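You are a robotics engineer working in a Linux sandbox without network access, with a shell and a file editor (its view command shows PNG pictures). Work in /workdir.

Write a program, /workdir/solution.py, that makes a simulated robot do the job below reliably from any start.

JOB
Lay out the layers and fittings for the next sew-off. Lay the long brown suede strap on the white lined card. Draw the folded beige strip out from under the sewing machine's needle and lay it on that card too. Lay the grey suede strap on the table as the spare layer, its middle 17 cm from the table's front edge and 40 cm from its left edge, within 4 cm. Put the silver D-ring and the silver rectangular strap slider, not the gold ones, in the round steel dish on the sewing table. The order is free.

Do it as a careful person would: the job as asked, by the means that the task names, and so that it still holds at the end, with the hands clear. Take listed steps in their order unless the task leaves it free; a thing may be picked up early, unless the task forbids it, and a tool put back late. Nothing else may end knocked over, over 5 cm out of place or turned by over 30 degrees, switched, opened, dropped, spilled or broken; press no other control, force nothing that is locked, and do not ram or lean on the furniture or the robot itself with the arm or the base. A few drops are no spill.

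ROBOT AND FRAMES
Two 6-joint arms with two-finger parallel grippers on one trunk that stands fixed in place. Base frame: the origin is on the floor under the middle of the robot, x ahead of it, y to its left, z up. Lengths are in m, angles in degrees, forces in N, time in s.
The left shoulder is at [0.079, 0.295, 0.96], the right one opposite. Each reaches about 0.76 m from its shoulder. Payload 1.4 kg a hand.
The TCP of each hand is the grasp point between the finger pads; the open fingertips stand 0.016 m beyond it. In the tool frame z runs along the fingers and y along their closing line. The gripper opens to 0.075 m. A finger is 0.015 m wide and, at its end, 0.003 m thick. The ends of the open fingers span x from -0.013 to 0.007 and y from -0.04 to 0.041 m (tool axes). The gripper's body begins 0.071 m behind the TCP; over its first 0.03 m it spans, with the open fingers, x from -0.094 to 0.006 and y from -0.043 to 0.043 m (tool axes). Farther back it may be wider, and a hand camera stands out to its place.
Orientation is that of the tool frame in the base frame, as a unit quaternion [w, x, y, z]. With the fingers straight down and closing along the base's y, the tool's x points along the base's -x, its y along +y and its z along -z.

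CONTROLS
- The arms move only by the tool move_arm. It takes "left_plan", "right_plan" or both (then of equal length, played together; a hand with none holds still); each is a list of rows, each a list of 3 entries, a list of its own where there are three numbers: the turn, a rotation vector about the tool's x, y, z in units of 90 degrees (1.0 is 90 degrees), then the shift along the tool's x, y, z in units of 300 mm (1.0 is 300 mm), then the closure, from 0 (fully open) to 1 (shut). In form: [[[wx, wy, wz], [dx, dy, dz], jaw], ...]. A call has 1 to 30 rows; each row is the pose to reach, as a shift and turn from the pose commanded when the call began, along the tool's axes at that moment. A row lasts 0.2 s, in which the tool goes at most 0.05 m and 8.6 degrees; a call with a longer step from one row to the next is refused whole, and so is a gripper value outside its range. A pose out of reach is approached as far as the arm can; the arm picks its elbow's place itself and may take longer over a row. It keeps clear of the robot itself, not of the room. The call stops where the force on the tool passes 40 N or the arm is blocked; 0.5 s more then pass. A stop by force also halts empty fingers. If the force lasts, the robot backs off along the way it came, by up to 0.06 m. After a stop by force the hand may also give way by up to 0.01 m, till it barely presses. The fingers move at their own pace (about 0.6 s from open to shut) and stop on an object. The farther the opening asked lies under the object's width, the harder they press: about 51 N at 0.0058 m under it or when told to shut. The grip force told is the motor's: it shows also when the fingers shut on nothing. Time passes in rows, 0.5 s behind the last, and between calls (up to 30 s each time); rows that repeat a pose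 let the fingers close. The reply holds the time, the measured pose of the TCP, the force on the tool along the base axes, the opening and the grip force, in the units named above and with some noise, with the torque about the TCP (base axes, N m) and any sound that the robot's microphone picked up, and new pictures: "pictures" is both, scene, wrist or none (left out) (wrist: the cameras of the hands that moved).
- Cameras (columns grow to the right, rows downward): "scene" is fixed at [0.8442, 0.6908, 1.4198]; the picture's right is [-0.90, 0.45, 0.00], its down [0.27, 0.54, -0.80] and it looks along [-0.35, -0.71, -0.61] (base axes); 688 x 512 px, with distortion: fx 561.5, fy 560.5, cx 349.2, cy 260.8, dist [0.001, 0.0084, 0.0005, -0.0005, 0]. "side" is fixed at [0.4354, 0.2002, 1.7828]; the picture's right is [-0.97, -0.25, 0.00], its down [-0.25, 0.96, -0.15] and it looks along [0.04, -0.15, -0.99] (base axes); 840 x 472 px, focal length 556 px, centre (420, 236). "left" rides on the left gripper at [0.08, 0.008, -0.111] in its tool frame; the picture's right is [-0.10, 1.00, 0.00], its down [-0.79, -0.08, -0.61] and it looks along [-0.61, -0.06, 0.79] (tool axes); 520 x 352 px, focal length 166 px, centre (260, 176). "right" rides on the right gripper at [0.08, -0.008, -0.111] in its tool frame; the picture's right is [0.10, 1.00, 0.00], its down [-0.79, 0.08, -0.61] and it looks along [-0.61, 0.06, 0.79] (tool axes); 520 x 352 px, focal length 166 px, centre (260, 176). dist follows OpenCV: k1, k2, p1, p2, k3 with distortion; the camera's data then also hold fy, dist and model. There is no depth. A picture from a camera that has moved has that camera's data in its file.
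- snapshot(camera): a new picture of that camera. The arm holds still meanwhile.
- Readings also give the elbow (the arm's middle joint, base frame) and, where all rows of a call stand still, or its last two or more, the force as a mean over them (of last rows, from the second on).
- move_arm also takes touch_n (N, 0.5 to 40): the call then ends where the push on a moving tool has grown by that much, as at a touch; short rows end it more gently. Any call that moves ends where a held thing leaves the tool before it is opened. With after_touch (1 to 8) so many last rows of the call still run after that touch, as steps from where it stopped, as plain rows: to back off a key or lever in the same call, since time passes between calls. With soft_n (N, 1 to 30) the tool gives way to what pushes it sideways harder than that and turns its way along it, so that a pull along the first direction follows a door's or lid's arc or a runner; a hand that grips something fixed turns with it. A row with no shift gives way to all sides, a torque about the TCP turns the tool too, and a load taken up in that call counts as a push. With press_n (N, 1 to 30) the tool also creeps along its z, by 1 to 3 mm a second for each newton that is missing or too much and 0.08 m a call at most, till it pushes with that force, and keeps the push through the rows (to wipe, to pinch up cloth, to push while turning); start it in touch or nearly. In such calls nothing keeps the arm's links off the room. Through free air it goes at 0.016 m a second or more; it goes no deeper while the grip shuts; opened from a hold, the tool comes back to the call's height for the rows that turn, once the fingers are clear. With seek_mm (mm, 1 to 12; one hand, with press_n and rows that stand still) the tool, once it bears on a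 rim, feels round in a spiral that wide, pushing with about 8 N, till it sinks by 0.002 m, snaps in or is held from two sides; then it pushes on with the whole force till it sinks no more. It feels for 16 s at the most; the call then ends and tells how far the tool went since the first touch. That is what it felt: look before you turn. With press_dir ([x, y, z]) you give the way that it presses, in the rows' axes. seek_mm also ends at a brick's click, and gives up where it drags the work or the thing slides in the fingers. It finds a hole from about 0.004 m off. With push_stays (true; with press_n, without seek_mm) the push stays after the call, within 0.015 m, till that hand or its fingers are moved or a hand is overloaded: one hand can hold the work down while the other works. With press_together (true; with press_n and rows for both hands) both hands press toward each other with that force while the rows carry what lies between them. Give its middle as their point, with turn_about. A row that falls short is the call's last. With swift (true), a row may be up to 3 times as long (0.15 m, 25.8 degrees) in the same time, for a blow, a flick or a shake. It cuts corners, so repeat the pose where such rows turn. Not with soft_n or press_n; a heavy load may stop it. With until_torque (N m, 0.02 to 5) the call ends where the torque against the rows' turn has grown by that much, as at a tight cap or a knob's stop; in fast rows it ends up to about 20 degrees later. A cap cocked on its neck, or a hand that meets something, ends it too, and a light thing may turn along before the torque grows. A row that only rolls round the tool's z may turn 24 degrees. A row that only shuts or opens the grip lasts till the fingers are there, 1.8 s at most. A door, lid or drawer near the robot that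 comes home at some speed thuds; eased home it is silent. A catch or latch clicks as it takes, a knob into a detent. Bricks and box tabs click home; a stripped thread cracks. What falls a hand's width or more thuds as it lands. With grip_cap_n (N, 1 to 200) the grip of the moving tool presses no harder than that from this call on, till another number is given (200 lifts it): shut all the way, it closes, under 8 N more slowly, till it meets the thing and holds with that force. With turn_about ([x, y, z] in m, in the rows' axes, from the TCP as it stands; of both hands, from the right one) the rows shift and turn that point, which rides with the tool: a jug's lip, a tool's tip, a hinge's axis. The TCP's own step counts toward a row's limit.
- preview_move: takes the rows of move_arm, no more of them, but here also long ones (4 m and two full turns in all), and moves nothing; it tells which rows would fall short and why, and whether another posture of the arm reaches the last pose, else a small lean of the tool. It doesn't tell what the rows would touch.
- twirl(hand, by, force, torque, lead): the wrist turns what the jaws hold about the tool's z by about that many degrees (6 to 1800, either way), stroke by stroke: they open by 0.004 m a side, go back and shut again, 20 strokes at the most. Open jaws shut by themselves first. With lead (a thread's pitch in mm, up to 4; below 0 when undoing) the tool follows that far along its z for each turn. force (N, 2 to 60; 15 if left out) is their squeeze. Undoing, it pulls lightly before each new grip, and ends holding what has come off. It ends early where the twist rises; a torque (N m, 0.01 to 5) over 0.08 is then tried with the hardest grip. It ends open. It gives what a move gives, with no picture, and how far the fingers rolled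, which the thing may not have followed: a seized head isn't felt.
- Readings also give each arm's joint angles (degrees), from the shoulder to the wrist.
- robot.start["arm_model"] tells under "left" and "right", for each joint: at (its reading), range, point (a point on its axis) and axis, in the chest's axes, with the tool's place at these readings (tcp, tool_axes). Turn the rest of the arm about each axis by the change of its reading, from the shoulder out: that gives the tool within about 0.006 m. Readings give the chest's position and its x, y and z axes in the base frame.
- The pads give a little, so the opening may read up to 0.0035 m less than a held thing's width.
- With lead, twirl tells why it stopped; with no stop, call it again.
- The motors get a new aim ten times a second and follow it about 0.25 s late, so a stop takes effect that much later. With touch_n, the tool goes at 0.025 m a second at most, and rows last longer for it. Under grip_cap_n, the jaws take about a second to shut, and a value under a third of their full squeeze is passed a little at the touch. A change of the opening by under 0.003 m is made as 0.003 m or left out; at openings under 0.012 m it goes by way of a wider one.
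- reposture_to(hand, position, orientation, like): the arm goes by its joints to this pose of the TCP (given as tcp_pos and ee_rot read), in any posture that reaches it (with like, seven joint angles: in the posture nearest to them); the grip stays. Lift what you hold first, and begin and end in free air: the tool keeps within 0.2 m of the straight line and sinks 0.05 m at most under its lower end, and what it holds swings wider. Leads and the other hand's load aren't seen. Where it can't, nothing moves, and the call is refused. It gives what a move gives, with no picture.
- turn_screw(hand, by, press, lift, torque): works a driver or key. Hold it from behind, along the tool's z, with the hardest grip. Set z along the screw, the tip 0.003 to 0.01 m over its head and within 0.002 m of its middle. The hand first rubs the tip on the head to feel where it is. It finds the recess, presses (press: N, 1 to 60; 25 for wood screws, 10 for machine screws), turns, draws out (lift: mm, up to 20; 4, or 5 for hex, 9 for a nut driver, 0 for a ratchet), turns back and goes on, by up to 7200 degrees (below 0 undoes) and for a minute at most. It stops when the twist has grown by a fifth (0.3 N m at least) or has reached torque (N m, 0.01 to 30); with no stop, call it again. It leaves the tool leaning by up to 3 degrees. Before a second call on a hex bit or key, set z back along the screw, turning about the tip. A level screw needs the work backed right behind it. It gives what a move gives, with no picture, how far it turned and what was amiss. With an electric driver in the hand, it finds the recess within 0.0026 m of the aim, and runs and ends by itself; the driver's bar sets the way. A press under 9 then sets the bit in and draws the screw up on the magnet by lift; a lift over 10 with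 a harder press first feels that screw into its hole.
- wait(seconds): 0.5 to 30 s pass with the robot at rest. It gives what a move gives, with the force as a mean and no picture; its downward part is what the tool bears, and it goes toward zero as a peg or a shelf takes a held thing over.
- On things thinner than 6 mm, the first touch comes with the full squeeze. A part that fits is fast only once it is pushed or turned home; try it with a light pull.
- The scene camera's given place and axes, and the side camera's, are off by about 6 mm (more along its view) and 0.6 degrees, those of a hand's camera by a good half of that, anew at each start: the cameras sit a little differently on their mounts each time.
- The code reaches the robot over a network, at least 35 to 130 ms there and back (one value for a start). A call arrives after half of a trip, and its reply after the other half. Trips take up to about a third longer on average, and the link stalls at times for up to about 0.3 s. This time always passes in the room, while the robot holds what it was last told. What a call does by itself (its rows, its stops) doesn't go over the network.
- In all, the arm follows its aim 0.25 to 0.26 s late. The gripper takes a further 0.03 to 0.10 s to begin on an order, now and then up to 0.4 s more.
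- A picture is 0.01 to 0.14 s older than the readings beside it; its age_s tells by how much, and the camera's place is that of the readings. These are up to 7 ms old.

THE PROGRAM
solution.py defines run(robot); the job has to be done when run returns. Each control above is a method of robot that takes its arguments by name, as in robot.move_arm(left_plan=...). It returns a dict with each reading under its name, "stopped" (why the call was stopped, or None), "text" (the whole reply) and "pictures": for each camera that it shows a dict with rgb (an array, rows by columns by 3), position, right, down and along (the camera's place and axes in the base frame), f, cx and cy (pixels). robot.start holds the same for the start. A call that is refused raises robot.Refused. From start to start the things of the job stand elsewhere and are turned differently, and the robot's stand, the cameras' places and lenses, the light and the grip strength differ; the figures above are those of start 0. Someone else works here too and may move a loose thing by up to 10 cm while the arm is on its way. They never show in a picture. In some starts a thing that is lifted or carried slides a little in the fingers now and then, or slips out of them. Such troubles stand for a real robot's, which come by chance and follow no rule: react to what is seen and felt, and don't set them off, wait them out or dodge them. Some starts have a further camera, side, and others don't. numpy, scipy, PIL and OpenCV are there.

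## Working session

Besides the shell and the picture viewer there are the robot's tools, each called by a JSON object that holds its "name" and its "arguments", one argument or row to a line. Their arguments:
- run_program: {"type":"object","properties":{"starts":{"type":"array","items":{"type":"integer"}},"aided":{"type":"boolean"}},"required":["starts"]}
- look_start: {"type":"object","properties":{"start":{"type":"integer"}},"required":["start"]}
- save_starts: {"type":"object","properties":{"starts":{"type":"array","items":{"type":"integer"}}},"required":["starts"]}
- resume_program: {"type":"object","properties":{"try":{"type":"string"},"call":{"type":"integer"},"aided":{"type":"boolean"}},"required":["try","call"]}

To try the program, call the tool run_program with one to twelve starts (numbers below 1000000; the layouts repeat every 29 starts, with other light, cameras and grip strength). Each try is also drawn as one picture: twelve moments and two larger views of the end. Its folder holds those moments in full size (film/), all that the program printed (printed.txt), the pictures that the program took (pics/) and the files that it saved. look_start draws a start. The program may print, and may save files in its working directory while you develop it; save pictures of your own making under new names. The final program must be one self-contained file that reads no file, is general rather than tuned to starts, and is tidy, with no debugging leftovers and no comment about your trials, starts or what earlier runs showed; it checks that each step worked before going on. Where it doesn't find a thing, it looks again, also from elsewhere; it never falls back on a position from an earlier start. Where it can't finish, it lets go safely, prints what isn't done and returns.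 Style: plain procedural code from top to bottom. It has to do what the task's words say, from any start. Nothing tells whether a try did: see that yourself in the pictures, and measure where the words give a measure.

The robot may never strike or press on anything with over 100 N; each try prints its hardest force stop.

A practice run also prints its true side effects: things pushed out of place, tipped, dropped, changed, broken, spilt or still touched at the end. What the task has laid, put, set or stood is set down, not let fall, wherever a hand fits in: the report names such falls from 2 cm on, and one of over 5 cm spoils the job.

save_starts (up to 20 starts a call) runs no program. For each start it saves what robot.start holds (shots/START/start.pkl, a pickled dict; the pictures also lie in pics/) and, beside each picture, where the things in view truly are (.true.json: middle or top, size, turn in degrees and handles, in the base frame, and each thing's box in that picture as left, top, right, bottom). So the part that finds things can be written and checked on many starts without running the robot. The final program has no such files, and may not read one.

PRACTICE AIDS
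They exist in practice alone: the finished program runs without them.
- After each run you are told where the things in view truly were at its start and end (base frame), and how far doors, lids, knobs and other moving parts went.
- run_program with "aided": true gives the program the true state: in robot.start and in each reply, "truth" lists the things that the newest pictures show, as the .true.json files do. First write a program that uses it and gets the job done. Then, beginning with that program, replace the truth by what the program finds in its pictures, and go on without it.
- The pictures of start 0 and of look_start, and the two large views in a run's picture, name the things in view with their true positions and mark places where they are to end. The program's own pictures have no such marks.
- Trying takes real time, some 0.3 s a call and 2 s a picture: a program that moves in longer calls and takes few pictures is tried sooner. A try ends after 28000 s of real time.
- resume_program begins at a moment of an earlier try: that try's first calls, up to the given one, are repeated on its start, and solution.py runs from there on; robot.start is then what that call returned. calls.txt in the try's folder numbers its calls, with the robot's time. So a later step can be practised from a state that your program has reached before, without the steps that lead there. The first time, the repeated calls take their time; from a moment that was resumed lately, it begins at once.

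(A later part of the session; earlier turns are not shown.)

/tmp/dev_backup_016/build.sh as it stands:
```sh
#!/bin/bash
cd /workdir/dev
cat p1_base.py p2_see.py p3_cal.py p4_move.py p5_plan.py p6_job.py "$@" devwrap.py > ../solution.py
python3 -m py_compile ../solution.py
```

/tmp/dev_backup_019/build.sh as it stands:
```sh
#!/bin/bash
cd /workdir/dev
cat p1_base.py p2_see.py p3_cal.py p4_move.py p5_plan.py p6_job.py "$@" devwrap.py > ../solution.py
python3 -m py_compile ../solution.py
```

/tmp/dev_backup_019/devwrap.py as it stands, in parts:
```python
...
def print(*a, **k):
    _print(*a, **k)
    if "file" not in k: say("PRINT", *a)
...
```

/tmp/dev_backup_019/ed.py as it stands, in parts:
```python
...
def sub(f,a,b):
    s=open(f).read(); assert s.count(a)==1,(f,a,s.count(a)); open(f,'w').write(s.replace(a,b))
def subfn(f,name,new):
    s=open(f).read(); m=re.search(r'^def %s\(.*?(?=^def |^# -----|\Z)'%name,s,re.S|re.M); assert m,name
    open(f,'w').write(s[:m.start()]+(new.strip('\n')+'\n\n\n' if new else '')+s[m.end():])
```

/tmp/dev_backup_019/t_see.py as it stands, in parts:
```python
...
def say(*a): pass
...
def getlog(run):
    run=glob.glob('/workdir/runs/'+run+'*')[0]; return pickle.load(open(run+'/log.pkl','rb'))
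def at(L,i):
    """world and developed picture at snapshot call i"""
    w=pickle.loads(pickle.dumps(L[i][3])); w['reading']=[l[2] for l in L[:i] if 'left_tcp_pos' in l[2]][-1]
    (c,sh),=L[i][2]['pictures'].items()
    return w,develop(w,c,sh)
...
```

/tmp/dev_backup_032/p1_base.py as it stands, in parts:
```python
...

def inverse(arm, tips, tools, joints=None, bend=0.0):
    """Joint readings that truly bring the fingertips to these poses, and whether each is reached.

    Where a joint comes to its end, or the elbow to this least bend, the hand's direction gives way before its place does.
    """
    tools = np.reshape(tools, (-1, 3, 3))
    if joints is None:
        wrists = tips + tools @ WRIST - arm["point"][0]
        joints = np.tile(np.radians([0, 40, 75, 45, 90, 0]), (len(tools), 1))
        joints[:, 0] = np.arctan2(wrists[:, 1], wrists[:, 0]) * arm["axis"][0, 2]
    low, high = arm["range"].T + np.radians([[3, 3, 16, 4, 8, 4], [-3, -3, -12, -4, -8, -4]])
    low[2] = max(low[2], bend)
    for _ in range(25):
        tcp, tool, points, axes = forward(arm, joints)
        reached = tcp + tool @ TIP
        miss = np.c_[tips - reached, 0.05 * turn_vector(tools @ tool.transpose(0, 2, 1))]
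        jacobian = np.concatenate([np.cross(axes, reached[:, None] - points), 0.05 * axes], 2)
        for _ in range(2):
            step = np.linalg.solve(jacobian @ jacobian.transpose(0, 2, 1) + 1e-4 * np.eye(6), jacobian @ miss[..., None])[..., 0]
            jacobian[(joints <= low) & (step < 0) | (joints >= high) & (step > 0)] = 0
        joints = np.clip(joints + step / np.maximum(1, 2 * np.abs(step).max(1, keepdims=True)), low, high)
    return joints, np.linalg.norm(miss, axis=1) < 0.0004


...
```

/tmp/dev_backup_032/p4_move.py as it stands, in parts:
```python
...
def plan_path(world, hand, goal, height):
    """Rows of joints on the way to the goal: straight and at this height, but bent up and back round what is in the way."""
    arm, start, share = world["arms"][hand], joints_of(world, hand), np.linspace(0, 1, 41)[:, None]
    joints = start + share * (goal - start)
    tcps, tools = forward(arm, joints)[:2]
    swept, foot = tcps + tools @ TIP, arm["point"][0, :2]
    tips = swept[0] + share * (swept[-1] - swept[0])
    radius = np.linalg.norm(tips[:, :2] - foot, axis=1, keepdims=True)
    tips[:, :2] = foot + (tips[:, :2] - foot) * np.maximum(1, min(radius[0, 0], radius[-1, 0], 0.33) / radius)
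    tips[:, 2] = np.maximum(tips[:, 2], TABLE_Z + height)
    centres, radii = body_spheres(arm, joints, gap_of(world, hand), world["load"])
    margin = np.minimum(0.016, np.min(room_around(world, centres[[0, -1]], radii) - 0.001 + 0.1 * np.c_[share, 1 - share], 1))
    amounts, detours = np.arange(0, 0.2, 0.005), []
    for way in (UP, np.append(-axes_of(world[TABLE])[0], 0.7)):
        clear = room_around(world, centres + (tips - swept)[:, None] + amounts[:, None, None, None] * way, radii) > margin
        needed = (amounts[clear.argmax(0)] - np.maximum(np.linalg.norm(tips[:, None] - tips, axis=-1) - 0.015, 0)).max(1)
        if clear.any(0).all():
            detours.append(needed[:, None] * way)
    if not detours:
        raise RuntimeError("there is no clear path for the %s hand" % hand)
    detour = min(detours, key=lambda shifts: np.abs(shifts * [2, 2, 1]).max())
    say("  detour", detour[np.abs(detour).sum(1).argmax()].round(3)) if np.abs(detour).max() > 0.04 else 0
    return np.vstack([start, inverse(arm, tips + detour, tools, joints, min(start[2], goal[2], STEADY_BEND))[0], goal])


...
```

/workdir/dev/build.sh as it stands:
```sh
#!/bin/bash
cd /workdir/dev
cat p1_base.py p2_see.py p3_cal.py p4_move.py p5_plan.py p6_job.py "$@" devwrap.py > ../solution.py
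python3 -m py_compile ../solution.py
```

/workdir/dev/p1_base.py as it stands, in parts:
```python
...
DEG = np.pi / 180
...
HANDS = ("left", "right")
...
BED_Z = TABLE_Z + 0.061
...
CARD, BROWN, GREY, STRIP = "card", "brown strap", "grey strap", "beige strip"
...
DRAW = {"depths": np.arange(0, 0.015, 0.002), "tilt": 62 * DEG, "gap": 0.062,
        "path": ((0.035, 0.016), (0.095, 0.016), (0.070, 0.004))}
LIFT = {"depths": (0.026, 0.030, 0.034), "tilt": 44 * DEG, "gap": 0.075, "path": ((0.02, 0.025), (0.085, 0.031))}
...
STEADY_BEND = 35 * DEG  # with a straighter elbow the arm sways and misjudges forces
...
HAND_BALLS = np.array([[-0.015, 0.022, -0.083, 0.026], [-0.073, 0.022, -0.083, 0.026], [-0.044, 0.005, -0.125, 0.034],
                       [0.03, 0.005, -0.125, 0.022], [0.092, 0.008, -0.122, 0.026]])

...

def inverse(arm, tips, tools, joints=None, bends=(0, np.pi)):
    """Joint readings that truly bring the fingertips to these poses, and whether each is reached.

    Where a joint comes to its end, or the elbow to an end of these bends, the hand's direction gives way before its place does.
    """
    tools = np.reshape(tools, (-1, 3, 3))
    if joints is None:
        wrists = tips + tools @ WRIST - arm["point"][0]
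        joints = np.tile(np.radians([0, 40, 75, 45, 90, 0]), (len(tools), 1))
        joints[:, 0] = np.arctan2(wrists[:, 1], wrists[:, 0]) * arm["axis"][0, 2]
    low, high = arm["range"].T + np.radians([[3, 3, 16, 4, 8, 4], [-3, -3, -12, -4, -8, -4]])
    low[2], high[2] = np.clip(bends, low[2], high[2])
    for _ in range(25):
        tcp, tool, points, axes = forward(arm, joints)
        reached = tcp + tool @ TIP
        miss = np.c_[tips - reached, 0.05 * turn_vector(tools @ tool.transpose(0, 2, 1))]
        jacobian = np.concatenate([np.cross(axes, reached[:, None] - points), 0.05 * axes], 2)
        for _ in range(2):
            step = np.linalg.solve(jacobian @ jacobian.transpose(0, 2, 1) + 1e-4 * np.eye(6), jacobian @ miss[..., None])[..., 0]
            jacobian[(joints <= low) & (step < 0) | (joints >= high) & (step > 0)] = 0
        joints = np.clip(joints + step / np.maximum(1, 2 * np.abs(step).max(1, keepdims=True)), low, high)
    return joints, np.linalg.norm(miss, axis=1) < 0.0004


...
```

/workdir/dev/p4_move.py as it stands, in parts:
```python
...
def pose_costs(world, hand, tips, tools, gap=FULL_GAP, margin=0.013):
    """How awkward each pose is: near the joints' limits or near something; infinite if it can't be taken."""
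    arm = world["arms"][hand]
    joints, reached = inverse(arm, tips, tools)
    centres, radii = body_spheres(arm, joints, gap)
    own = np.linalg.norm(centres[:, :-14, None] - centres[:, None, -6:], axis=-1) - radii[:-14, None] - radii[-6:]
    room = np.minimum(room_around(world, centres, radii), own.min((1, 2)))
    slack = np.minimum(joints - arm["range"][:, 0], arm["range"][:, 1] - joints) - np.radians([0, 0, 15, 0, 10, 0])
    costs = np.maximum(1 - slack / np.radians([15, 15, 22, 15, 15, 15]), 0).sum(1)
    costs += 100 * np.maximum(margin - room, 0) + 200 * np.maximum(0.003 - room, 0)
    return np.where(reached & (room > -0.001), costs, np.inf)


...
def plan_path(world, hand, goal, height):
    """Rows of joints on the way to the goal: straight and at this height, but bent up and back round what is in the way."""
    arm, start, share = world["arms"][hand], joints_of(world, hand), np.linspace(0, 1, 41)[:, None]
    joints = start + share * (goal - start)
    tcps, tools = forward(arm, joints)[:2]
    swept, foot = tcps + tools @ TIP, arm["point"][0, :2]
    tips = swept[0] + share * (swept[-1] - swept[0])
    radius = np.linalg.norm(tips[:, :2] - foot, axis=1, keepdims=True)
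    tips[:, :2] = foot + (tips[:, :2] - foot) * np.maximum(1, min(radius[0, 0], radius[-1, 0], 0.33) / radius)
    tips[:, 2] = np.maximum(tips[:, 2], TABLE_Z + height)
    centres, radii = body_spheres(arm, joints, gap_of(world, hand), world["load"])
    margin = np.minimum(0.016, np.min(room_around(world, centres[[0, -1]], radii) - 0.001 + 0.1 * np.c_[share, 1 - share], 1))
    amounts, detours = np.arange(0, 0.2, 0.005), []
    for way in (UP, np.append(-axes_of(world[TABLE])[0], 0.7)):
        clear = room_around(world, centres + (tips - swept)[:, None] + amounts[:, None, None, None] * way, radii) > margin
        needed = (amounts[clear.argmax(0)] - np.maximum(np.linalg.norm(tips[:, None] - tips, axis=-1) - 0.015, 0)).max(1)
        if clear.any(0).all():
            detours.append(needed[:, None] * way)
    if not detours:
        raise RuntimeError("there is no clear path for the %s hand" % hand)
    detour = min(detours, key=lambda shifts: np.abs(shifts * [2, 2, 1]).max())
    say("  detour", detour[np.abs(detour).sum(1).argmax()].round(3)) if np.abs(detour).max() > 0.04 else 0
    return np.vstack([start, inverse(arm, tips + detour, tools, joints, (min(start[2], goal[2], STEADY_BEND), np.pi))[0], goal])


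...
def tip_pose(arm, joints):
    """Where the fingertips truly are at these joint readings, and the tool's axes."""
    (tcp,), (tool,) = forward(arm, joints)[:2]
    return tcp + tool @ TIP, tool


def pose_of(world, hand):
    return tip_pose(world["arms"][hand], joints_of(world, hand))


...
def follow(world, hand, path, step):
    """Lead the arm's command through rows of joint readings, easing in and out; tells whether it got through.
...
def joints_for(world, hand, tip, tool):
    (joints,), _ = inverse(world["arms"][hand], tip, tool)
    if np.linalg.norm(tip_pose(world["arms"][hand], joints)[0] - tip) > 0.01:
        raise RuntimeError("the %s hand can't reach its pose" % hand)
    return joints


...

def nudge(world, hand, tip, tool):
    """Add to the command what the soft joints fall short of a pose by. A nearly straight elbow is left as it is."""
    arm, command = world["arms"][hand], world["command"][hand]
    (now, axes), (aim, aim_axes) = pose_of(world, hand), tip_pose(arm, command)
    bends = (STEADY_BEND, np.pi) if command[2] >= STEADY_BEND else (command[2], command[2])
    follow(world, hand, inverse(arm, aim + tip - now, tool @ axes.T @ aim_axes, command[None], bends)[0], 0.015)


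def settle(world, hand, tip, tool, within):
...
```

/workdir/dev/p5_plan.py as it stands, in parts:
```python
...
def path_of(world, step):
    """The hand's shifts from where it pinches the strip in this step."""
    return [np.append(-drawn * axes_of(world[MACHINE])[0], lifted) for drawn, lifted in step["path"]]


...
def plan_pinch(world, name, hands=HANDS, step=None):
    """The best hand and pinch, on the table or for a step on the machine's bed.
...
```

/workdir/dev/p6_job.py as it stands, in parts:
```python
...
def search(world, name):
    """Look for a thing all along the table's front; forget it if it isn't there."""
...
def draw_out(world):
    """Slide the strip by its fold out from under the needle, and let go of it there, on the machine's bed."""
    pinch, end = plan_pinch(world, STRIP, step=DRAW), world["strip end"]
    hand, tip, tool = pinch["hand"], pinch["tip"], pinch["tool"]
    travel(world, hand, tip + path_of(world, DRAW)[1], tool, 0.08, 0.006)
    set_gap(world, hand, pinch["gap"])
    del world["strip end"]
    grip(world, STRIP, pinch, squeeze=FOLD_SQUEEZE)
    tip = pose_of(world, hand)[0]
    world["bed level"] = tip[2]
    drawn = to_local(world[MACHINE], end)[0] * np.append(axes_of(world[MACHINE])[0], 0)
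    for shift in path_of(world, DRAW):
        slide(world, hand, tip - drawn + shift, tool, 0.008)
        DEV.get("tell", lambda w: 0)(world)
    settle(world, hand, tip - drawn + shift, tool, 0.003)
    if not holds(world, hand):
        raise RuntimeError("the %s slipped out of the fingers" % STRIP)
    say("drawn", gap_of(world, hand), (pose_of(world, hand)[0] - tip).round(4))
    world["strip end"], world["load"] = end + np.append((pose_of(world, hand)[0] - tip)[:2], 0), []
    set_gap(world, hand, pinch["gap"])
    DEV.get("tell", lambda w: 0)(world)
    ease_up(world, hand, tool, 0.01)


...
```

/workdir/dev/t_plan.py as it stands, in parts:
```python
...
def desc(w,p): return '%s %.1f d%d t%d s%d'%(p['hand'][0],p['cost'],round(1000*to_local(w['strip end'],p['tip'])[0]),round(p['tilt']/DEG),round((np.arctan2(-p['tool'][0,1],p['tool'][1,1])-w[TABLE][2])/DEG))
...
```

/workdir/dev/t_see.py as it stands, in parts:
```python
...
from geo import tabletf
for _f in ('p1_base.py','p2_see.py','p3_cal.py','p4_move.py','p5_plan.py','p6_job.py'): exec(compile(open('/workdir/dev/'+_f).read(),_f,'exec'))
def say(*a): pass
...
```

{"name": "resume_program", "arguments": {
  "try": "034_start236",
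  "call": 178
}}

```text
start 236: the program ran to its end; ended at 341 s after 62 calls; force stops 0; side effects: none; picture: runs/037_start236/film.png
truly, at the start (base frame, m): suede strap middle [0.55, 0.26, 0.761], its own corners [[0.474, 0.277, 0.763], [0.477, 0.232, 0.761], [0.626, 0.243, 0.761], [0.623, 0.288, 0.763]], 100% lying open; job card middle [0.605, 0.054, 0.76], turned 111.0 degrees; folded suede strip middle [0.802, 0.0, 0.83], its own corners [[0.857, 0.019, 0.859], [0.857, -0.019, 0.859], [0.855, -0.019, 0.861], [0.855, 0.018, 0.861]], 45% lying open; suede strap middle [0.531, 0.449, 0.761], its own corners [[0.458, 0.477, 0.763], [0.454, 0.432, 0.761], [0.603, 0.42, 0.761], [0.607, 0.465, 0.763]], 100% lying open; sewing table front top [0.51, -0.1, 0.76], turned -90.0 degrees; D-ring middle [0.395, -0.188, 0.762], turned -82.0 degrees; fittings dish middle [0.582, -0.149, 0.781], turned -3.0 degrees; strap slider middle [0.51, -0.043, 0.762], turned 164.0 degrees
truly, at the end (base frame, m): suede strap middle [0.595, 0.051, 0.768], its own corners [[0.591, 0.128, 0.764], [0.549, 0.113, 0.761], [0.602, -0.026, 0.765], [0.643, -0.009, 0.77]], 100% lying open; job card middle [0.606, 0.053, 0.76], turned 111.0 degrees; folded suede strip middle [0.802, 0.0, 0.83], its own corners [[0.857, 0.019, 0.859], [0.857, -0.019, 0.859], [0.855, -0.019, 0.861], [0.855, 0.018, 0.861]], 45% lying open; suede strap middle [0.549, 0.262, 0.765], its own corners [[0.475, 0.285, 0.762], [0.474, 0.24, 0.762], [0.623, 0.239, 0.767], [0.624, 0.284, 0.766]], 100% lying open; sewing table front top [0.51, -0.1, 0.76], turned -90.0 degrees; D-ring middle [0.579, -0.128, 0.776], turned -79.0 degrees; fittings dish middle [0.582, -0.149, 0.781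], turned -3.0 degrees; strap slider middle [0.584, -0.17, 0.776], turned 160.0 degrees; doubled suede offcut middle [0.739, 0.199, 0.762], its own corners [[0.785, 0.248, 0.761], [0.804, 0.211, 0.761], [0.799, 0.205, 0.762], [0.78, 0.242, 0.762]], 55% lying open; doubled suede offcut middle [0.723, 0.275, 0.762], its own corners [[0.779, 0.302, 0.761], [0.783, 0.258, 0.761], [0.774, 0.259, 0.762], [0.769, 0.303, 0.762]], 55% lying open; slide plate middle [0.799, 0.044, 0.821], slid to 0.0 (shut 0.0, open 0.05); doubled suede offcut middle [0.728, 0.345, 0.762], its own corners [[0.79, 0.382, 0.761], [0.8, 0.343, 0.761], [0.789, 0.337, 0.762], [0.781, 0.376, 0.762]], 56% lying open; thread tension dial middle [0.76, -0.038, 0.926], turned to -0.0 degrees (shut 0.0, open 240.0); needle bar middle [0.8, -0.002, 0.884], slid to -0.0 (shut -0.024, open 0.01); presser foot thumb screw middle [0.812, 0.012, 0.86], turned to 0.0 degrees (shut 0.0, open 90.0); presser foot middle [0.809, 0.002, 0.863], slid to 0.0114 (shut 0.0, open 0.012)
truly, parts that move: slide plate slides from 0 (shut) to 50 (open) mm: 0 at the start, 0 to 0 on the way, 0 at the end; thread tension dial turns from 0 (shut) to 240 (open) degrees: -0 at the start, -0 to -0 on the way, -0 at the end; needle bar slides from -24 (shut) to 10 (open) mm: -0 at the start, -0 to -0 on the way, -0 at the end; presser foot thumb screw turns from 0 (shut) to 90 (open) degrees: 0 at the start, 0 to 0 on the way, 0 at the end; presser foot slides from 0 (shut) to 12 (open) mm: 11.4 at the start, 11.4 to 11.4 on the way, 11.4 at the end; thread take-up lever turns from -25 (shut) to 60 (open) degrees: 0 at the start, 0 to 0 on the way, 0 at the end
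```

```bash
cd /workdir/dev; cut -c1-170 ../runs/037_start236/say.txt | awk '{$1="";print}'
```

```text
 72 0 tip 842.6 finger 836.0 A 788.0 B 780.5 tilt 71.2 Fz 2.0 M 0.1
 72 1 tip 838.9 finger 832.2 A 784.0 B 776.5 tilt 71.3 Fz 2.4 M 0.09
 72 2 tip 834.4 finger 827.8 A 779.5 B 772.0 tilt 71.3 Fz 3.6 M 0.12
 72 3 tip 833.7 finger 827.1 A 778.1 B 770.5 tilt 71.6 Fz 1.7 M 0.07
 72 4 tip 828.1 finger 821.5 A 773.0 B 765.5 tilt 71.4 Fz 2.5 M 0.11
 72 5 tip 824.2 finger 817.6 A 769.1 B 761.6 tilt 71.4 Fz 2.3 M 0.08
 72 6 tip 820.4 finger 813.8 A 765.3 B 757.8 tilt 71.4 Fz 2.3 M 0.08
 72 7 tip 816.2 finger 809.6 A 761.3 B 753.8 tilt 71.3 Fz 2.3 M 0.08
 72 8 tip 815.3 finger 808.7 A 760.2 B 752.7 tilt 71.4 Fz 4.6 M 0.55
 72 9 tip 818.7 finger 812.0 A 761.6 B 753.8 tilt 72.2 Fz 3.8 M 0.16
 72 10 tip 817.4 finger 810.8 A 760.4 B 752.6 tilt 72.2 Fz 8.6 M 1.19
 72 11 tip 817.1 finger 810.4 A 760.0 B 752.2 tilt 72.2 Fz 11.9 M 1.84
 72 12 tip 817.7 finger 811.1 A 760.0 B 752.0 tilt 72.5 Fz 12.9 M 1.91
 72 13 tip 817.8 finger 811.1 A 759.8 B 751.8 tilt 72.6 Fz 16.8 M 2.66
 72 14 tip 818.1 finger 811.4 A 759.8 B 751.8 tilt 72.7 Fz 18.9 M 2.96
 72 15 tip 818.5 finger 811.8 A 759.5 B 751.4 tilt 73.0 Fz 21.4 M 3.46
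 62 0 tip 825.6 finger 819.5 A 794.2 B 790.3 tilt 61.9 Fz 4.3 M 0.11
 62 1 tip 820.9 finger 814.7 A 789.7 B 785.8 tilt 61.8 Fz 3.6 M 0.04
 62 2 tip 817.5 finger 811.4 A 785.8 B 781.9 tilt 62.0 Fz 2.4 M 0.1
 62 3 tip 812.7 finger 806.6 A 781.5 B 777.7 tilt 61.8 Fz 1.8 M 0.05
 62 4 tip 809.7 finger 803.5 A 778.2 B 774.4 tilt 61.9 Fz 3.1 M 0.08
 62 5 tip 805.6 finger 799.5 A 774.2 B 770.3 tilt 61.9 Fz 3.1 M 0.12
 62 6 tip 800.2 finger 794.0 A 769.2 B 765.4 tilt 61.7 Fz 2.7 M 0.08
 62 7 tip 796.5 finger 790.3 A 765.3 B 761.4 tilt 61.8 Fz 3.2 M 0.06
 62 8 tip 792.4 finger 786.2 A 761.2 B 757.4 tilt 61.8 Fz 2.4 M 0.06
 62 9 tip 788.4 finger 782.2 A 757.1 B 753.3 tilt 61.8 Fz 2.0 M 0.09
 62 10 tip 787.3 finger 781.2 A 756.4 B 752.6 tilt 61.7 Fz 4.4 M 0.58
 62 11 tip 787.7 finger 781.5 A 756.5 B 752.6 tilt 61.8 Fz 7.2 M 0.86
 62 12 tip 786.6 finger 780.5 A 755.7 B 751.9 tilt 61.7 Fz 10.6 M 1.29
 62 13 tip 786.6 finger 780.5 A 755.7 B 751.9 tilt 61.7 Fz 12.3 M 1.8
 62 14 tip 786.2 finger 780.1 A 755.5 B 751.8 tilt 61.6 Fz 15.2 M 2.27
 62 15 tip 785.4 finger 779.3 A 755.5 B 751.8 tilt 61.3 Fz 18.6 M 2.67
 30 0 tip 781.6 finger 778.1 A 831.1 B 839.5 tilt 30.4 Fz 2.0 M 0.14
 30 1 tip 777.9 finger 774.4 A 827.4 B 835.9 tilt 30.4 Fz 2.7 M 0.07
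 30 2 tip 772.1 finger 768.5 A 822.0 B 830.6 tilt 30.2 Fz 2.5 M 0.05
 30 3 tip 769.6 finger 766.1 A 819.4 B 827.9 tilt 30.3 Fz 1.8 M 0.09
 30 4 tip 766.2 finger 762.7 A 816.2 B 824.7 tilt 30.2 Fz 3.5 M 0.12
 30 5 tip 766.2 finger 762.7 A 816.2 B 824.7 tilt 30.2 Fz 5.5 M 0.14
 30 6 tip 766.4 finger 762.9 A 816.1 B 824.6 tilt 30.3 Fz 7.6 M 0.14
 30 7 tip 766.4 finger 762.9 A 816.1 B 824.6 tilt 30.3 Fz 9.5 M 0.14
 30 8 tip 765.6 finger 762.1 A 815.6 B 824.1 tilt 30.2 Fz 12.4 M 0.18
 30 9 tip 765.7 finger 762.2 A 815.5 B 824.0 tilt 30.3 Fz 13.7 M 0.15
 30 10 tip 765.7 finger 762.2 A 815.5 B 824.0 tilt 30.3 Fz 16.0 M 0.16
 30 11 tip 764.9 finger 761.4 A 814.9 B 823.4 tilt 30.2 Fz 19.1 M 0.1
 30 12 tip 764.9 finger 761.4 A 814.9 B 823.4 tilt 30.2 Fz 21.2 M 0.11
 30 13 tip 765.1 finger 761.6 A 814.8 B 823.3 tilt 30.3 Fz 22.7 M 0.19
 30 14 tip 765.1 finger 761.6 A 814.8 B 823.3 tilt 30.3 Fz 24.0 M 0.13
 30 15 tip 764.5 finger 760.9 A 814.2 B 822.7 tilt 30.3 Fz 27.9 M 0.12
 cpu 1 real 40
```

```bash
cd /workdir/dev && cat > /tmp/e.py <<'EOF'
import sys; sys.path.insert(0,'/workdir/dev')
from ed import *
sub('p1_base.py','def inverse(arm, tips, tools, joints=None, bends=(0, np.pi)):','def inverse(arm, tips, tools, joints=None, bend=0.0):')
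sub('p1_base.py','or the elbow to an end of these bends, the','or the elbow to this least bend, the')
sub('p1_base.py','    low[2], high[2] = np.clip(bends, low[2], high[2])\n','    low[2] = max(low[2], bend)\n')
sub('p4_move.py','joints, (min(start[2], goal[2], STEADY_BEND), np.pi))[0]','joints, min(start[2], goal[2], STEADY_BEND))[0]')
subfn('p4_move.py','nudge','''
def nudge(world, hand, tip, tool):
    """Add to the command what the soft joints fall short of a pose by, as far as their ranges allow."""
    arm, command = world["arms"][hand], world["command"][hand]
    (now, axes), (aim, aim_axes) = pose_of(world, hand), tip_pose(arm, command)
    joints, _ = inverse(arm, aim + tip - now, tool @ axes.T @ aim_axes, command[None], min(command[2], STEADY_BEND))
    follow(world, hand, joints, 0.015)
''')
sub('p1_base.py','[0.092, 0.008, -0.122, 0.026]','[0.082, 0.012, -0.122, 0.022]')
sub('p4_move.py','''    costs += 100 * np.maximum(margin - room, 0) + 200 * np.maximum(0.003 - room, 0)
''','''    costs += 12 * np.maximum(STEADY_BEND - joints[:, 2], 0)
    costs += 100 * np.maximum(margin - room, 0) + 200 * np.maximum(0.003 - room, 0)
''')
sub('p6_job.py','''    world["bed level"] = tip[2]
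''','''    world["bed level"] = np.clip(tip[2], BED_Z, BED_Z + 0.013)
''')
EOF
python3 /tmp/e.py
cat > /tmp/a.py <<'EOF'
import sys; sys.path.insert(0,'/workdir/dev')
sys.argv=['x','0']
from t_plan import *
import re
for run in ('034_start236','034_start238','034_start245','031_start216','027_start187','033_start234','027_start220','034_start246','034_start240'):
    L=getlog(run); T=open(glob.glob('/workdir/runs/'+run)[0]+'/say.txt').read()
    i=int(re.search(r'(\d+) ===== beige',T).group(1)); 
    while L[i-1][3] is None or 'strip end' not in L[i-1][3]: i-=1
    w,_=at(L,i-1); w['bed level']=0.826
    p=plan_pinch(w,STRIP,step=DRAW); j=joints_for(w,p['hand'],p['tip'],p['tool']); o=desc(w,p)+' elbow %d'%(j[2]/DEG)
    w['strip end']=w['strip end']+np.append(path_of(w,DRAW)[-1][:2],0)
    p=plan_pinch(w,STRIP,[p['hand']],LIFT); j=joints_for(w,p['hand'],p['tip'],p['tool'])
    print(run,o,'|',desc(w,p),'elbow %d'%(j[2]/DEG),[w['arms'][h]['shift'].round(3) for h in HANDS],flush=True)
EOF
python3 /tmp/a.py
```

```text
034_start236 l 3.0 d10 t74 s-15 elbow 34 | l 1.9 d30 t60 s-5 elbow 37 [array([-0.006,  0.011,  0.01 ]), array([0.008, 0.002, 0.016])]
034_start238 l 1.0 d14 t70 s-15 elbow 36 | l 1.5 d34 t58 s-5 elbow 35 [array([-0.016, -0.001,  0.004]), array([ 0.018, -0.005,  0.006])]
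034_start245 r 2.5 d8 t72 s15 elbow 35 | r 1.7 d34 t60 s5 elbow 36 [array([-0.007, -0.   ,  0.005]), array([ 0.002, -0.004,  0.008])]
031_start216 r 3.7 d10 t74 s20 elbow 33 | r 2.0 d34 t60 s10 elbow 36 [array([-0.013,  0.005,  0.01 ]), array([-0.006, -0.001,  0.011])]
027_start187 r 3.8 d6 t74 s15 elbow 35 | r 2.1 d34 t60 s10 elbow 35 [array([-0.009,  0.009,  0.005]), array([-0.007,  0.002,  0.01 ])]
033_start234 r 0.7 d12 t70 s5 elbow 36 | r 1.1 d34 t56 s0 elbow 36 [array([ 0.007, -0.001,  0.013]), array([-0.008, -0.003,  0.005])]
027_start220 r 2.3 d14 t70 s5 elbow 36 | r 2.8 d34 t56 s0 elbow 38 [array([0.01 , 0.011, 0.008]), array([-0.009,  0.003,  0.002])]Traceback (most recent call last):
  File "/tmp/a.py", line 8, in <module>
    while L[i-1][3] is None or 'strip end' not in L[i-1][3]: i-=1
          ~^^^^^
IndexError: list index out of range
```

```bash
cd /workdir/dev; ./build.sh; grep -n "strip end" ../runs/034_start246/say.txt
```

```text
18:36 strip end [ 0.7382 -0.0536 -0.0056] 0.3452646950753275 [ 0.366 -0.664]
71:187 strip end [ 0.7382 -0.0536 -0.0056] 0.3944403137034909 [ 0.366 -0.664]
```

{"name": "run_program", "arguments": {
  "starts": [236,238,265,274,262,249],
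  "aided": true
}}

```text
start 236: the program ran to its end; ended at 686 s after 424 calls; force stops 0; side effects: none; picture: runs/038_start236/film.png
truly, at the start (base frame, m): suede strap middle [0.55, 0.26, 0.761], its own corners [[0.474, 0.277, 0.763], [0.477, 0.232, 0.761], [0.626, 0.243, 0.761], [0.623, 0.288, 0.763]], 100% lying open; job card middle [0.605, 0.054, 0.76], turned 111.0 degrees; folded suede strip middle [0.802, 0.0, 0.83], its own corners [[0.857, 0.019, 0.859], [0.857, -0.019, 0.859], [0.855, -0.019, 0.861], [0.855, 0.018, 0.861]], 45% lying open; suede strap middle [0.531, 0.449, 0.761], its own corners [[0.458, 0.477, 0.763], [0.454, 0.432, 0.761], [0.603, 0.42, 0.761], [0.607, 0.465, 0.763]], 100% lying open; sewing table front top [0.51, -0.1, 0.76], turned -90.0 degrees; D-ring middle [0.395, -0.188, 0.762], turned -82.0 degrees; fittings dish middle [0.582, -0.149, 0.781], turned -3.0 degrees; strap slider middle [0.51, -0.043, 0.762], turned 164.0 degrees
truly, at the end (base frame, m): suede strap middle [0.604, 0.056, 0.767], its own corners [[0.613, 0.133, 0.761], [0.568, 0.125, 0.761], [0.598, -0.022, 0.768], [0.641, -0.012, 0.773]], 100% lying open; job card middle [0.614, 0.054, 0.76], turned 108.0 degrees; folded suede strip middle [0.607, 0.116, 0.771], its own corners [[0.639, 0.054, 0.782], [0.605, 0.052, 0.796], [0.604, 0.054, 0.798], [0.638, 0.055, 0.783]], 49% lying open; suede strap middle [0.548, 0.262, 0.764], its own corners [[0.473, 0.283, 0.764], [0.474, 0.238, 0.764], [0.623, 0.24, 0.766], [0.623, 0.285, 0.765]], 100% lying open; sewing table front top [0.51, -0.1, 0.76], turned -90.0 degrees; D-ring middle [0.583, -0.127, 0.776], turned -79.0 degrees; fittings dish middle [0.582, -0.149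, 0.781], turned -3.0 degrees; strap slider middle [0.581, -0.17, 0.776], turned 160.0 degrees
truly, parts that move: slide plate slides from 0 (shut) to 50 (open) mm: 0 at the start, 0 to 0 on the way, 0 at the end; leather clip jaw turns from 0 (shut) to 28 (open) degrees: -0 at the start, -0 to -0 on the way, -0 at the end; thread tension dial turns from 0 (shut) to 240 (open) degrees: -0 at the start, -0 to -0 on the way, 0 at the end; needle bar slides from -24 (shut) to 10 (open) mm: -0 at the start, -0 to -0 on the way, -0 at the end; presser foot thumb screw turns from 0 (shut) to 90 (open) degrees: 0 at the start, 0 to 0 on the way, 0 at the end; presser foot slides from 0 (shut) to 12 (open) mm: 11.4 at the start, 11.4 to 11.7 on the way, 11.7 at the end; zigzag slider slides from 0 (shut) to 36 (open) mm: 0 at the start, 0 to 0 on the way, 0 at the end; thread take-up lever turns from -25 (shut) to 60 (open) degrees: 0 at the start, 0 to 0.1 on the way, 0.1 at the end
Mishap: no hand can get at the beige strip.
Not done: beige strip.

start 238: the program ran to its end; ended at 397 s after 265 calls; force stops 1, the hardest at 40 N; side effects: none; picture: runs/038_start238/film.png
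truly, at the start (base frame, m): suede strap middle [0.5, 0.21, 0.761], its own corners [[0.424, 0.227, 0.763], [0.427, 0.182, 0.761], [0.576, 0.193, 0.761], [0.573, 0.238, 0.763]], 100% lying open; job card middle [0.519, 0.113, 0.76], turned 152.0 degrees; folded suede strip middle [0.752, -0.05, 0.83], its own corners [[0.807, -0.031, 0.859], [0.807, -0.069, 0.859], [0.805, -0.069, 0.861], [0.805, -0.032, 0.861]], 45% lying open; suede strap middle [0.481, 0.399, 0.761], its own corners [[0.408, 0.427, 0.763], [0.404, 0.382, 0.761], [0.553, 0.37, 0.761], [0.557, 0.415, 0.763]], 100% lying open; sewing table front top [0.46, -0.15, 0.76], turned -90.0 degrees; D-ring middle [0.366, 0.043, 0.762], turned 4.0 degrees; fittings dish middle [0.412, -0.192, 0.781], turned 70.0 degrees; strap slider middle [0.508, 0.003, 0.762], turned -147.0 degrees; zigzag slider middle [0.701, -0.15, 1.001], slid to 0.0 (shut 0.0, open 0.036); thread tension dial middle [0.71, -0.088, 0.926], turned to -0.0 degrees (shut 0.0, open 240.0); stitch length dial middle [0.702, -0.272, 0.972], turned to 200.0 degrees (shut 0.0, open 250.0); reverse button middle [0.705, -0.272, 0.917], slid to -0.0 (shut 0.0, open 0.007); drop feed knob middle [0.693, -0.255, 0.832], turned to 0.0 degrees (shut 0.0, open 90.0); power switch middle [0.705, -0.282, 0.882], slid to 0.02 (shut 0.0, open 0.02); bobbin winder latch middle [0.729, -0.274, 1.051], slid to 0.0 (shut 0.0, open 0.008)
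truly, at the end (base frame, m): suede strap middle [0.503, 0.094, 0.769], its own corners [[0.427, 0.111, 0.769], [0.431, 0.066, 0.769], [0.578, 0.078, 0.761], [0.575, 0.121, 0.761]], 99% lying open; job card middle [0.52, 0.113, 0.76], turned 152.0 degrees; folded suede strip middle [0.54, 0.122, 0.781], its own corners [[0.601, 0.113, 0.794], [0.583, 0.083, 0.807], [0.584, 0.09, 0.822], [0.602, 0.12, 0.809]], 47% lying open; suede strap middle [0.497, 0.213, 0.767], its own corners [[0.423, 0.235, 0.761], [0.423, 0.19, 0.761], [0.571, 0.19, 0.771], [0.572, 0.235, 0.77]], 100% lying open; sewing table front top [0.46, -0.15, 0.76], turned -90.0 degrees; D-ring middle [0.413, -0.173, 0.776], turned -10.0 degrees; fittings dish middle [0.412, -0.192, 0.781], turned 70.0 degrees; strap slider middle [0.412, -0.217, 0.776], turned -139.0 degrees; stitch length dial middle [0.702, -0.272, 0.972], turned to 200.0 degrees (shut 0.0, open 250.0)
truly, parts that move: zigzag slider slides from 0 (shut) to 36 (open) mm: 0 at the start, 0 to 0 on the way, 0 at the end; thread tension dial turns from 0 (shut) to 240 (open) degrees: -0 at the start, -0 to -0 on the way, 0 at the end; stitch length dial turns from 0 (shut) to 250 (open) degrees: 200 at the start, 200 to 200 on the way, 200 at the end; reverse button slides from 0 (shut) to 7 (open) mm: -0 at the start, -0 to -0 on the way, -0 at the end; drop feed knob turns from 0 (shut) to 90 (open) degrees: 0 at the start, 0 to 0 on the way, 0 at the end; power switch slides from 0 (shut) to 20 (open) mm: 20 at the start, 20 to 20 on the way, 20 at the end; bobbin winder latch slides from 0 (shut) to 8 (open) mm: 0 at the start, 0 to 0 on the way, 0 at the end; leather clip jaw turns from 0 (shut) to 28 (open) degrees: -0 at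 the start, -0 to -0 on the way, -0 at the end
Mishap: the left hand was stopped (stopped in row 1 (left hand): the force on the tool passed its limit at 40 N (the readings are from after the stop); the commanded pose is now the measured one).
All is laid out.

start 265: the program ran to its end; ended at 433 s after 279 calls; force stops 0; side effects: none; picture: runs/038_start265/film.png
truly, at the start (base frame, m): suede strap middle [0.55, 0.26, 0.761], its own corners [[0.474, 0.277, 0.763], [0.477, 0.232, 0.761], [0.626, 0.243, 0.761], [0.623, 0.288, 0.763]], 100% lying open; job card middle [0.605, 0.054, 0.76], turned 111.0 degrees; folded suede strip middle [0.802, 0.0, 0.83], its own corners [[0.857, 0.019, 0.859], [0.857, -0.019, 0.859], [0.855, -0.019, 0.861], [0.855, 0.018, 0.861]], 45% lying open; suede strap middle [0.531, 0.449, 0.761], its own corners [[0.458, 0.477, 0.763], [0.454, 0.432, 0.761], [0.603, 0.42, 0.761], [0.607, 0.465, 0.763]], 100% lying open; sewing table front top [0.51, -0.1, 0.76], turned -90.0 degrees; D-ring middle [0.395, -0.188, 0.762], turned -82.0 degrees; fittings dish middle [0.582, -0.149, 0.781], turned -3.0 degrees; strap slider middle [0.51, -0.043, 0.762], turned 164.0 degrees
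truly, at the end (base frame, m): suede strap middle [0.583, 0.041, 0.767], its own corners [[0.571, 0.117, 0.765], [0.531, 0.098, 0.761], [0.597, -0.036, 0.763], [0.636, -0.015, 0.769]], 100% lying open; job card middle [0.61, 0.052, 0.76], turned 110.0 degrees; folded suede strip middle [0.627, 0.065, 0.769], its own corners [[0.672, 0.026, 0.796], [0.64, 0.007, 0.795], [0.635, 0.007, 0.796], [0.668, 0.025, 0.797]], 48% lying open; suede strap middle [0.551, 0.266, 0.767], its own corners [[0.477, 0.288, 0.763], [0.477, 0.243, 0.761], [0.625, 0.243, 0.77], [0.625, 0.288, 0.769]], 99% lying open; sewing table front top [0.51, -0.1, 0.76], turned -90.0 degrees; D-ring middle [0.588, -0.129, 0.776], turned -30.0 degrees; fittings dish middle [0.582, -0.149, 0.781], turned -3.0 degrees; strap slider middle [0.584, -0.172, 0.776], turned 161.0 degrees
truly, parts that move: slide plate slides from 0 (shut) to 50 (open) mm: 0 at the start, 0 to 0 on the way, 0 at the end; leather clip jaw turns from 0 (shut) to 28 (open) degrees: -0 at the start, -0 to -0 on the way, -0 at the end; thread tension dial turns from 0 (shut) to 240 (open) degrees: -0 at the start, -0 to -0 on the way, 0 at the end; needle bar slides from -24 (shut) to 10 (open) mm: -0 at the start, -0 to -0 on the way, -0 at the end; presser foot thumb screw turns from 0 (shut) to 90 (open) degrees: 0 at the start, 0 to 0 on the way, 0 at the end; presser foot slides from 0 (shut) to 12 (open) mm: 11.4 at the start, 11.4 to 11.7 on the way, 11.7 at the end; zigzag slider slides from 0 (shut) to 36 (open) mm: 0 at the start, 0 to 0 on the way, 0 at the end; foot pressure knob turns from 0 (shut) to 180 (open) degrees: 90 at the start, 90 to 90 on the way, 90 at the end
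Mishap: the right hand was stopped (stopped in row 9 (right hand): the held thing left the tool; the commanded pose is now the measured one).
All is laid out.

start 274: the program ran to its end; ended at 369 s after 229 calls; force stops 0; side effects: none; picture: runs/038_start274/film.png
truly, at the start (base frame, m): suede strap middle [0.55, 0.26, 0.761], its own corners [[0.474, 0.277, 0.763], [0.477, 0.232, 0.761], [0.626, 0.243, 0.761], [0.623, 0.288, 0.763]], 100% lying open; job card middle [0.569, 0.062, 0.76], turned -8.0 degrees; folded suede strip middle [0.802, 0.001, 0.83], its own corners [[0.857, 0.019, 0.859], [0.857, -0.018, 0.859], [0.855, -0.019, 0.861], [0.855, 0.019, 0.861]], 45% lying open; suede strap middle [0.53, 0.449, 0.761], its own corners [[0.458, 0.477, 0.763], [0.454, 0.432, 0.761], [0.603, 0.421, 0.761], [0.607, 0.465, 0.763]], 100% lying open; sewing table front top [0.51, -0.1, 0.76], turned -90.0 degrees; D-ring middle [0.42, -0.085, 0.762], turned 177.0 degrees; fittings dish middle [0.499, -0.272, 0.781], turned -22.0 degrees; strap slider middle [0.517, -0.136, 0.762], turned -158.0 degrees
truly, at the end (base frame, m): suede strap middle [0.573, 0.048, 0.766], its own corners [[0.499, 0.073, 0.763], [0.498, 0.028, 0.761], [0.647, 0.023, 0.765], [0.648, 0.068, 0.768]], 100% lying open; job card middle [0.571, 0.063, 0.76], turned -7.0 degrees; folded suede strip middle [0.569, 0.078, 0.772], its own corners [[0.626, 0.095, 0.798], [0.621, 0.058, 0.805], [0.62, 0.06, 0.805], [0.624, 0.097, 0.798]], 45% lying open; suede strap middle [0.55, 0.266, 0.767], its own corners [[0.475, 0.288, 0.766], [0.476, 0.243, 0.764], [0.624, 0.243, 0.767], [0.624, 0.287, 0.766]], 99% lying open; sewing table front top [0.51, -0.1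, 0.76], turned -90.0 degrees; D-ring middle [0.496, -0.252, 0.776], turned 170.0 degrees; fittings dish middle [0.499, -0.272, 0.781], turned -22.0 degrees; strap slider middle [0.499, -0.296, 0.776], turned -159.0 degrees
truly, parts that move: slide plate slides from 0 (shut) to 50 (open) mm: 0 at the start, 0 to 0 on the way, 0 at the end; leather clip jaw turns from 0 (shut) to 28 (open) degrees: -0 at the start, -0 to -0 on the way, -0 at the end; needle bar slides from -24 (shut) to 10 (open) mm: -0 at the start, -0 to -0 on the way, -0 at the end; thread tension dial turns from 0 (shut) to 240 (open) degrees: -0 at the start, -0 to -0 on the way, 0 at the end; presser foot slides from 0 (shut) to 12 (open) mm: 11.4 at the start, 10.7 to 11.7 on the way, 11.7 at the end; zigzag slider slides from 0 (shut) to 36 (open) mm: 0 at the start, 0 to 0 on the way, 0 at the end; presser foot lever turns from 0 (shut) to 85 (open) degrees: 81.1 at the start, 81.1 to 83.3 on the way, 83.1 at the end; presser foot thumb screw turns from 0 (shut) to 90 (open) degrees: 0 at the start, 0 to 0 on the way, 0 at the end
All is laid out.

start 262: the program ran to its end; ended at 343 s after 230 calls; force stops 0; side effects: none; picture: runs/038_start262/film.png
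truly, at the start (base frame, m): suede strap middle [0.5, 0.21, 0.761], its own corners [[0.424, 0.227, 0.763], [0.427, 0.182, 0.761], [0.576, 0.193, 0.761], [0.573, 0.238, 0.763]], 100% lying open; job card middle [0.461, 0.071, 0.76], turned -52.0 degrees; folded suede strip middle [0.752, -0.05, 0.83], its own corners [[0.807, -0.031, 0.859], [0.807, -0.069, 0.859], [0.805, -0.069, 0.861], [0.805, -0.032, 0.861]], 45% lying open; suede strap middle [0.481, 0.399, 0.761], its own corners [[0.408, 0.427, 0.763], [0.404, 0.382, 0.761], [0.553, 0.37, 0.761], [0.557, 0.415, 0.763]], 100% lying open; sewing table front top [0.46, -0.15, 0.76], turned -90.0 degrees; D-ring middle [0.507, -0.076, 0.762], turned -89.0 degrees; fittings dish middle [0.531, -0.426, 0.781], turned -161.0 degrees; strap slider middle [0.556, -0.268, 0.762], turned -37.0 degrees; zigzag slider middle [0.701, -0.15, 1.001], slid to 0.0 (shut 0.0, open 0.036); stitch length dial middle [0.702, -0.272, 0.972], turned to 200.0 degrees (shut 0.0, open 250.0); reverse button middle [0.705, -0.272, 0.917], slid to -0.0 (shut 0.0, open 0.007); thread tension dial middle [0.71, -0.088, 0.926], turned to -0.0 degrees (shut 0.0, open 240.0); drop feed knob middle [0.693, -0.255, 0.832], turned to 0.0 degrees (shut 0.0, open 90.0); power switch middle [0.705, -0.282, 0.882], slid to 0.02 (shut 0.0, open 0.02)
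truly, at the end (base frame, m): suede strap middle [0.449, 0.063, 0.768], its own corners [[0.418, 0.135, 0.763], [0.384, 0.106, 0.761], [0.48, -0.007, 0.766], [0.514, 0.022, 0.768]], 100% lying open; job card middle [0.465, 0.069, 0.76], turned -53.0 degrees; folded suede strip middle [0.477, 0.072, 0.778], its own corners [[0.53, 0.048, 0.802], [0.501, 0.027, 0.813], [0.492, 0.027, 0.823], [0.522, 0.048, 0.818]], 41% lying open; suede strap middle [0.493, 0.215, 0.767], its own corners [[0.418, 0.235, 0.762], [0.42, 0.19, 0.761], [0.568, 0.194, 0.771], [0.567, 0.238, 0.769]], 99% lying open; sewing table front top [0.46, -0.15, 0.76], turned -90.0 degrees; D-ring middle [0.524, -0.4, 0.776], turned -100.0 degrees; fittings dish middle [0.531, -0.426, 0.781], turned -161.0 degrees; strap slider middle [0.526, -0.446, 0.776], turned -40.0 degrees; stitch length dial middle [0.702, -0.272, 0.972], turned to 200.0 degrees (shut 0.0, open 250.0)
truly, parts that move: zigzag slider slides from 0 (shut) to 36 (open) mm: 0 at the start, 0 to 0 on the way, 0 at the end; stitch length dial turns from 0 (shut) to 250 (open) degrees: 200 at the start, 200 to 200 on the way, 200 at the end; reverse button slides from 0 (shut) to 7 (open) mm: -0 at the start, -0 to -0 on the way, -0 at the end; thread tension dial turns from 0 (shut) to 240 (open) degrees: -0 at the start, -0 to -0 on the way, 0 at the end; drop feed knob turns from 0 (shut) to 90 (open) degrees: 0 at the start, 0 to 0 on the way, 0 at the end; power switch slides from 0 (shut) to 20 (open) mm: 20 at the start, 20 to 20 on the way, 20 at the end; leather clip jaw turns from 0 (shut) to 28 (open) degrees: -0 at the start, -0 to -0 on the way, -0 at the end; slide plate slides from 0 (shut) to 50 (open) mm: 0 at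 the start, 0 to 0 on the way, 0 at the end
All is laid out.

start 249: the program ran to its end; ended at 389 s after 237 calls; force stops 0; side effects: none; picture: runs/038_start249/film.png
truly, at the start (base frame, m): suede strap middle [0.55, 0.21, 0.761], its own corners [[0.474, 0.227, 0.763], [0.477, 0.182, 0.761], [0.626, 0.193, 0.761], [0.623, 0.238, 0.763]], 100% lying open; job card middle [0.596, 0.042, 0.76], turned -41.0 degrees; folded suede strip middle [0.802, -0.05, 0.83], its own corners [[0.857, -0.031, 0.859], [0.857, -0.069, 0.859], [0.855, -0.069, 0.861], [0.855, -0.032, 0.861]], 45% lying open; suede strap middle [0.531, 0.399, 0.761], its own corners [[0.458, 0.427, 0.763], [0.454, 0.382, 0.761], [0.603, 0.37, 0.761], [0.607, 0.415, 0.763]], 100% lying open; sewing table front top [0.51, -0.15, 0.76], turned -90.0 degrees; D-ring middle [0.43, 0.025, 0.762], turned -10.0 degrees; fittings dish middle [0.599, -0.299, 0.781], turned -163.0 degrees; strap slider middle [0.611, -0.103, 0.762], turned 113.0 degrees; zigzag slider middle [0.751, -0.15, 1.001], slid to 0.0 (shut 0.0, open 0.036)
truly, at the end (base frame, m): suede strap middle [0.586, 0.03, 0.765], its own corners [[0.535, 0.089, 0.762], [0.511, 0.051, 0.761], [0.638, -0.029, 0.765], [0.661, 0.009, 0.769]], 100% lying open; job card middle [0.597, 0.041, 0.76], turned -41.0 degrees; folded suede strip middle [0.607, 0.056, 0.773], its own corners [[0.667, 0.06, 0.795], [0.655, 0.026, 0.802], [0.654, 0.026, 0.804], [0.666, 0.06, 0.797]], 44% lying open; suede strap middle [0.546, 0.219, 0.767], its own corners [[0.471, 0.239, 0.762], [0.472, 0.194, 0.761], [0.62, 0.198, 0.771], [0.62, 0.242, 0.769]], 99% lying open; sewing table front top [0.51, -0.15, 0.76], turned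 -90.0 degrees; D-ring middle [0.604, -0.198, 0.776], turned 0.0 degrees; fittings dish middle [0.596, -0.224, 0.781], turned -162.0 degrees; strap slider middle [0.601, -0.248, 0.776], turned 131.0 degrees
truly, parts that move: zigzag slider slides from 0 (shut) to 36 (open) mm: 0 at the start, 0 to 0 on the way, 0 at the end; leather clip jaw turns from 0 (shut) to 28 (open) degrees: -0 at the start, -0 to -0 on the way, -0 at the end; slide plate slides from 0 (shut) to 50 (open) mm: 0 at the start, 0 to 0 on the way, 0 at the end; thread tension dial turns from 0 (shut) to 240 (open) degrees: -0 at the start, -0 to -0 on the way, 0 at the end; needle bar slides from -24 (shut) to 10 (open) mm: -0 at the start, -0 to -0 on the way, -0 at the end; presser foot slides from 0 (shut) to 12 (open) mm: 11.4 at the start, 11.4 to 11.7 on the way, 11.7 at the end; thread take-up lever turns from -25 (shut) to 60 (open) degrees: 0 at the start, 0 to 0 on the way, 0 at the end; foot pressure knob turns from 0 (shut) to 180 (open) degrees: 90 at the start, 90 to 90 on the way, 90 at the end
All is laid out.
```

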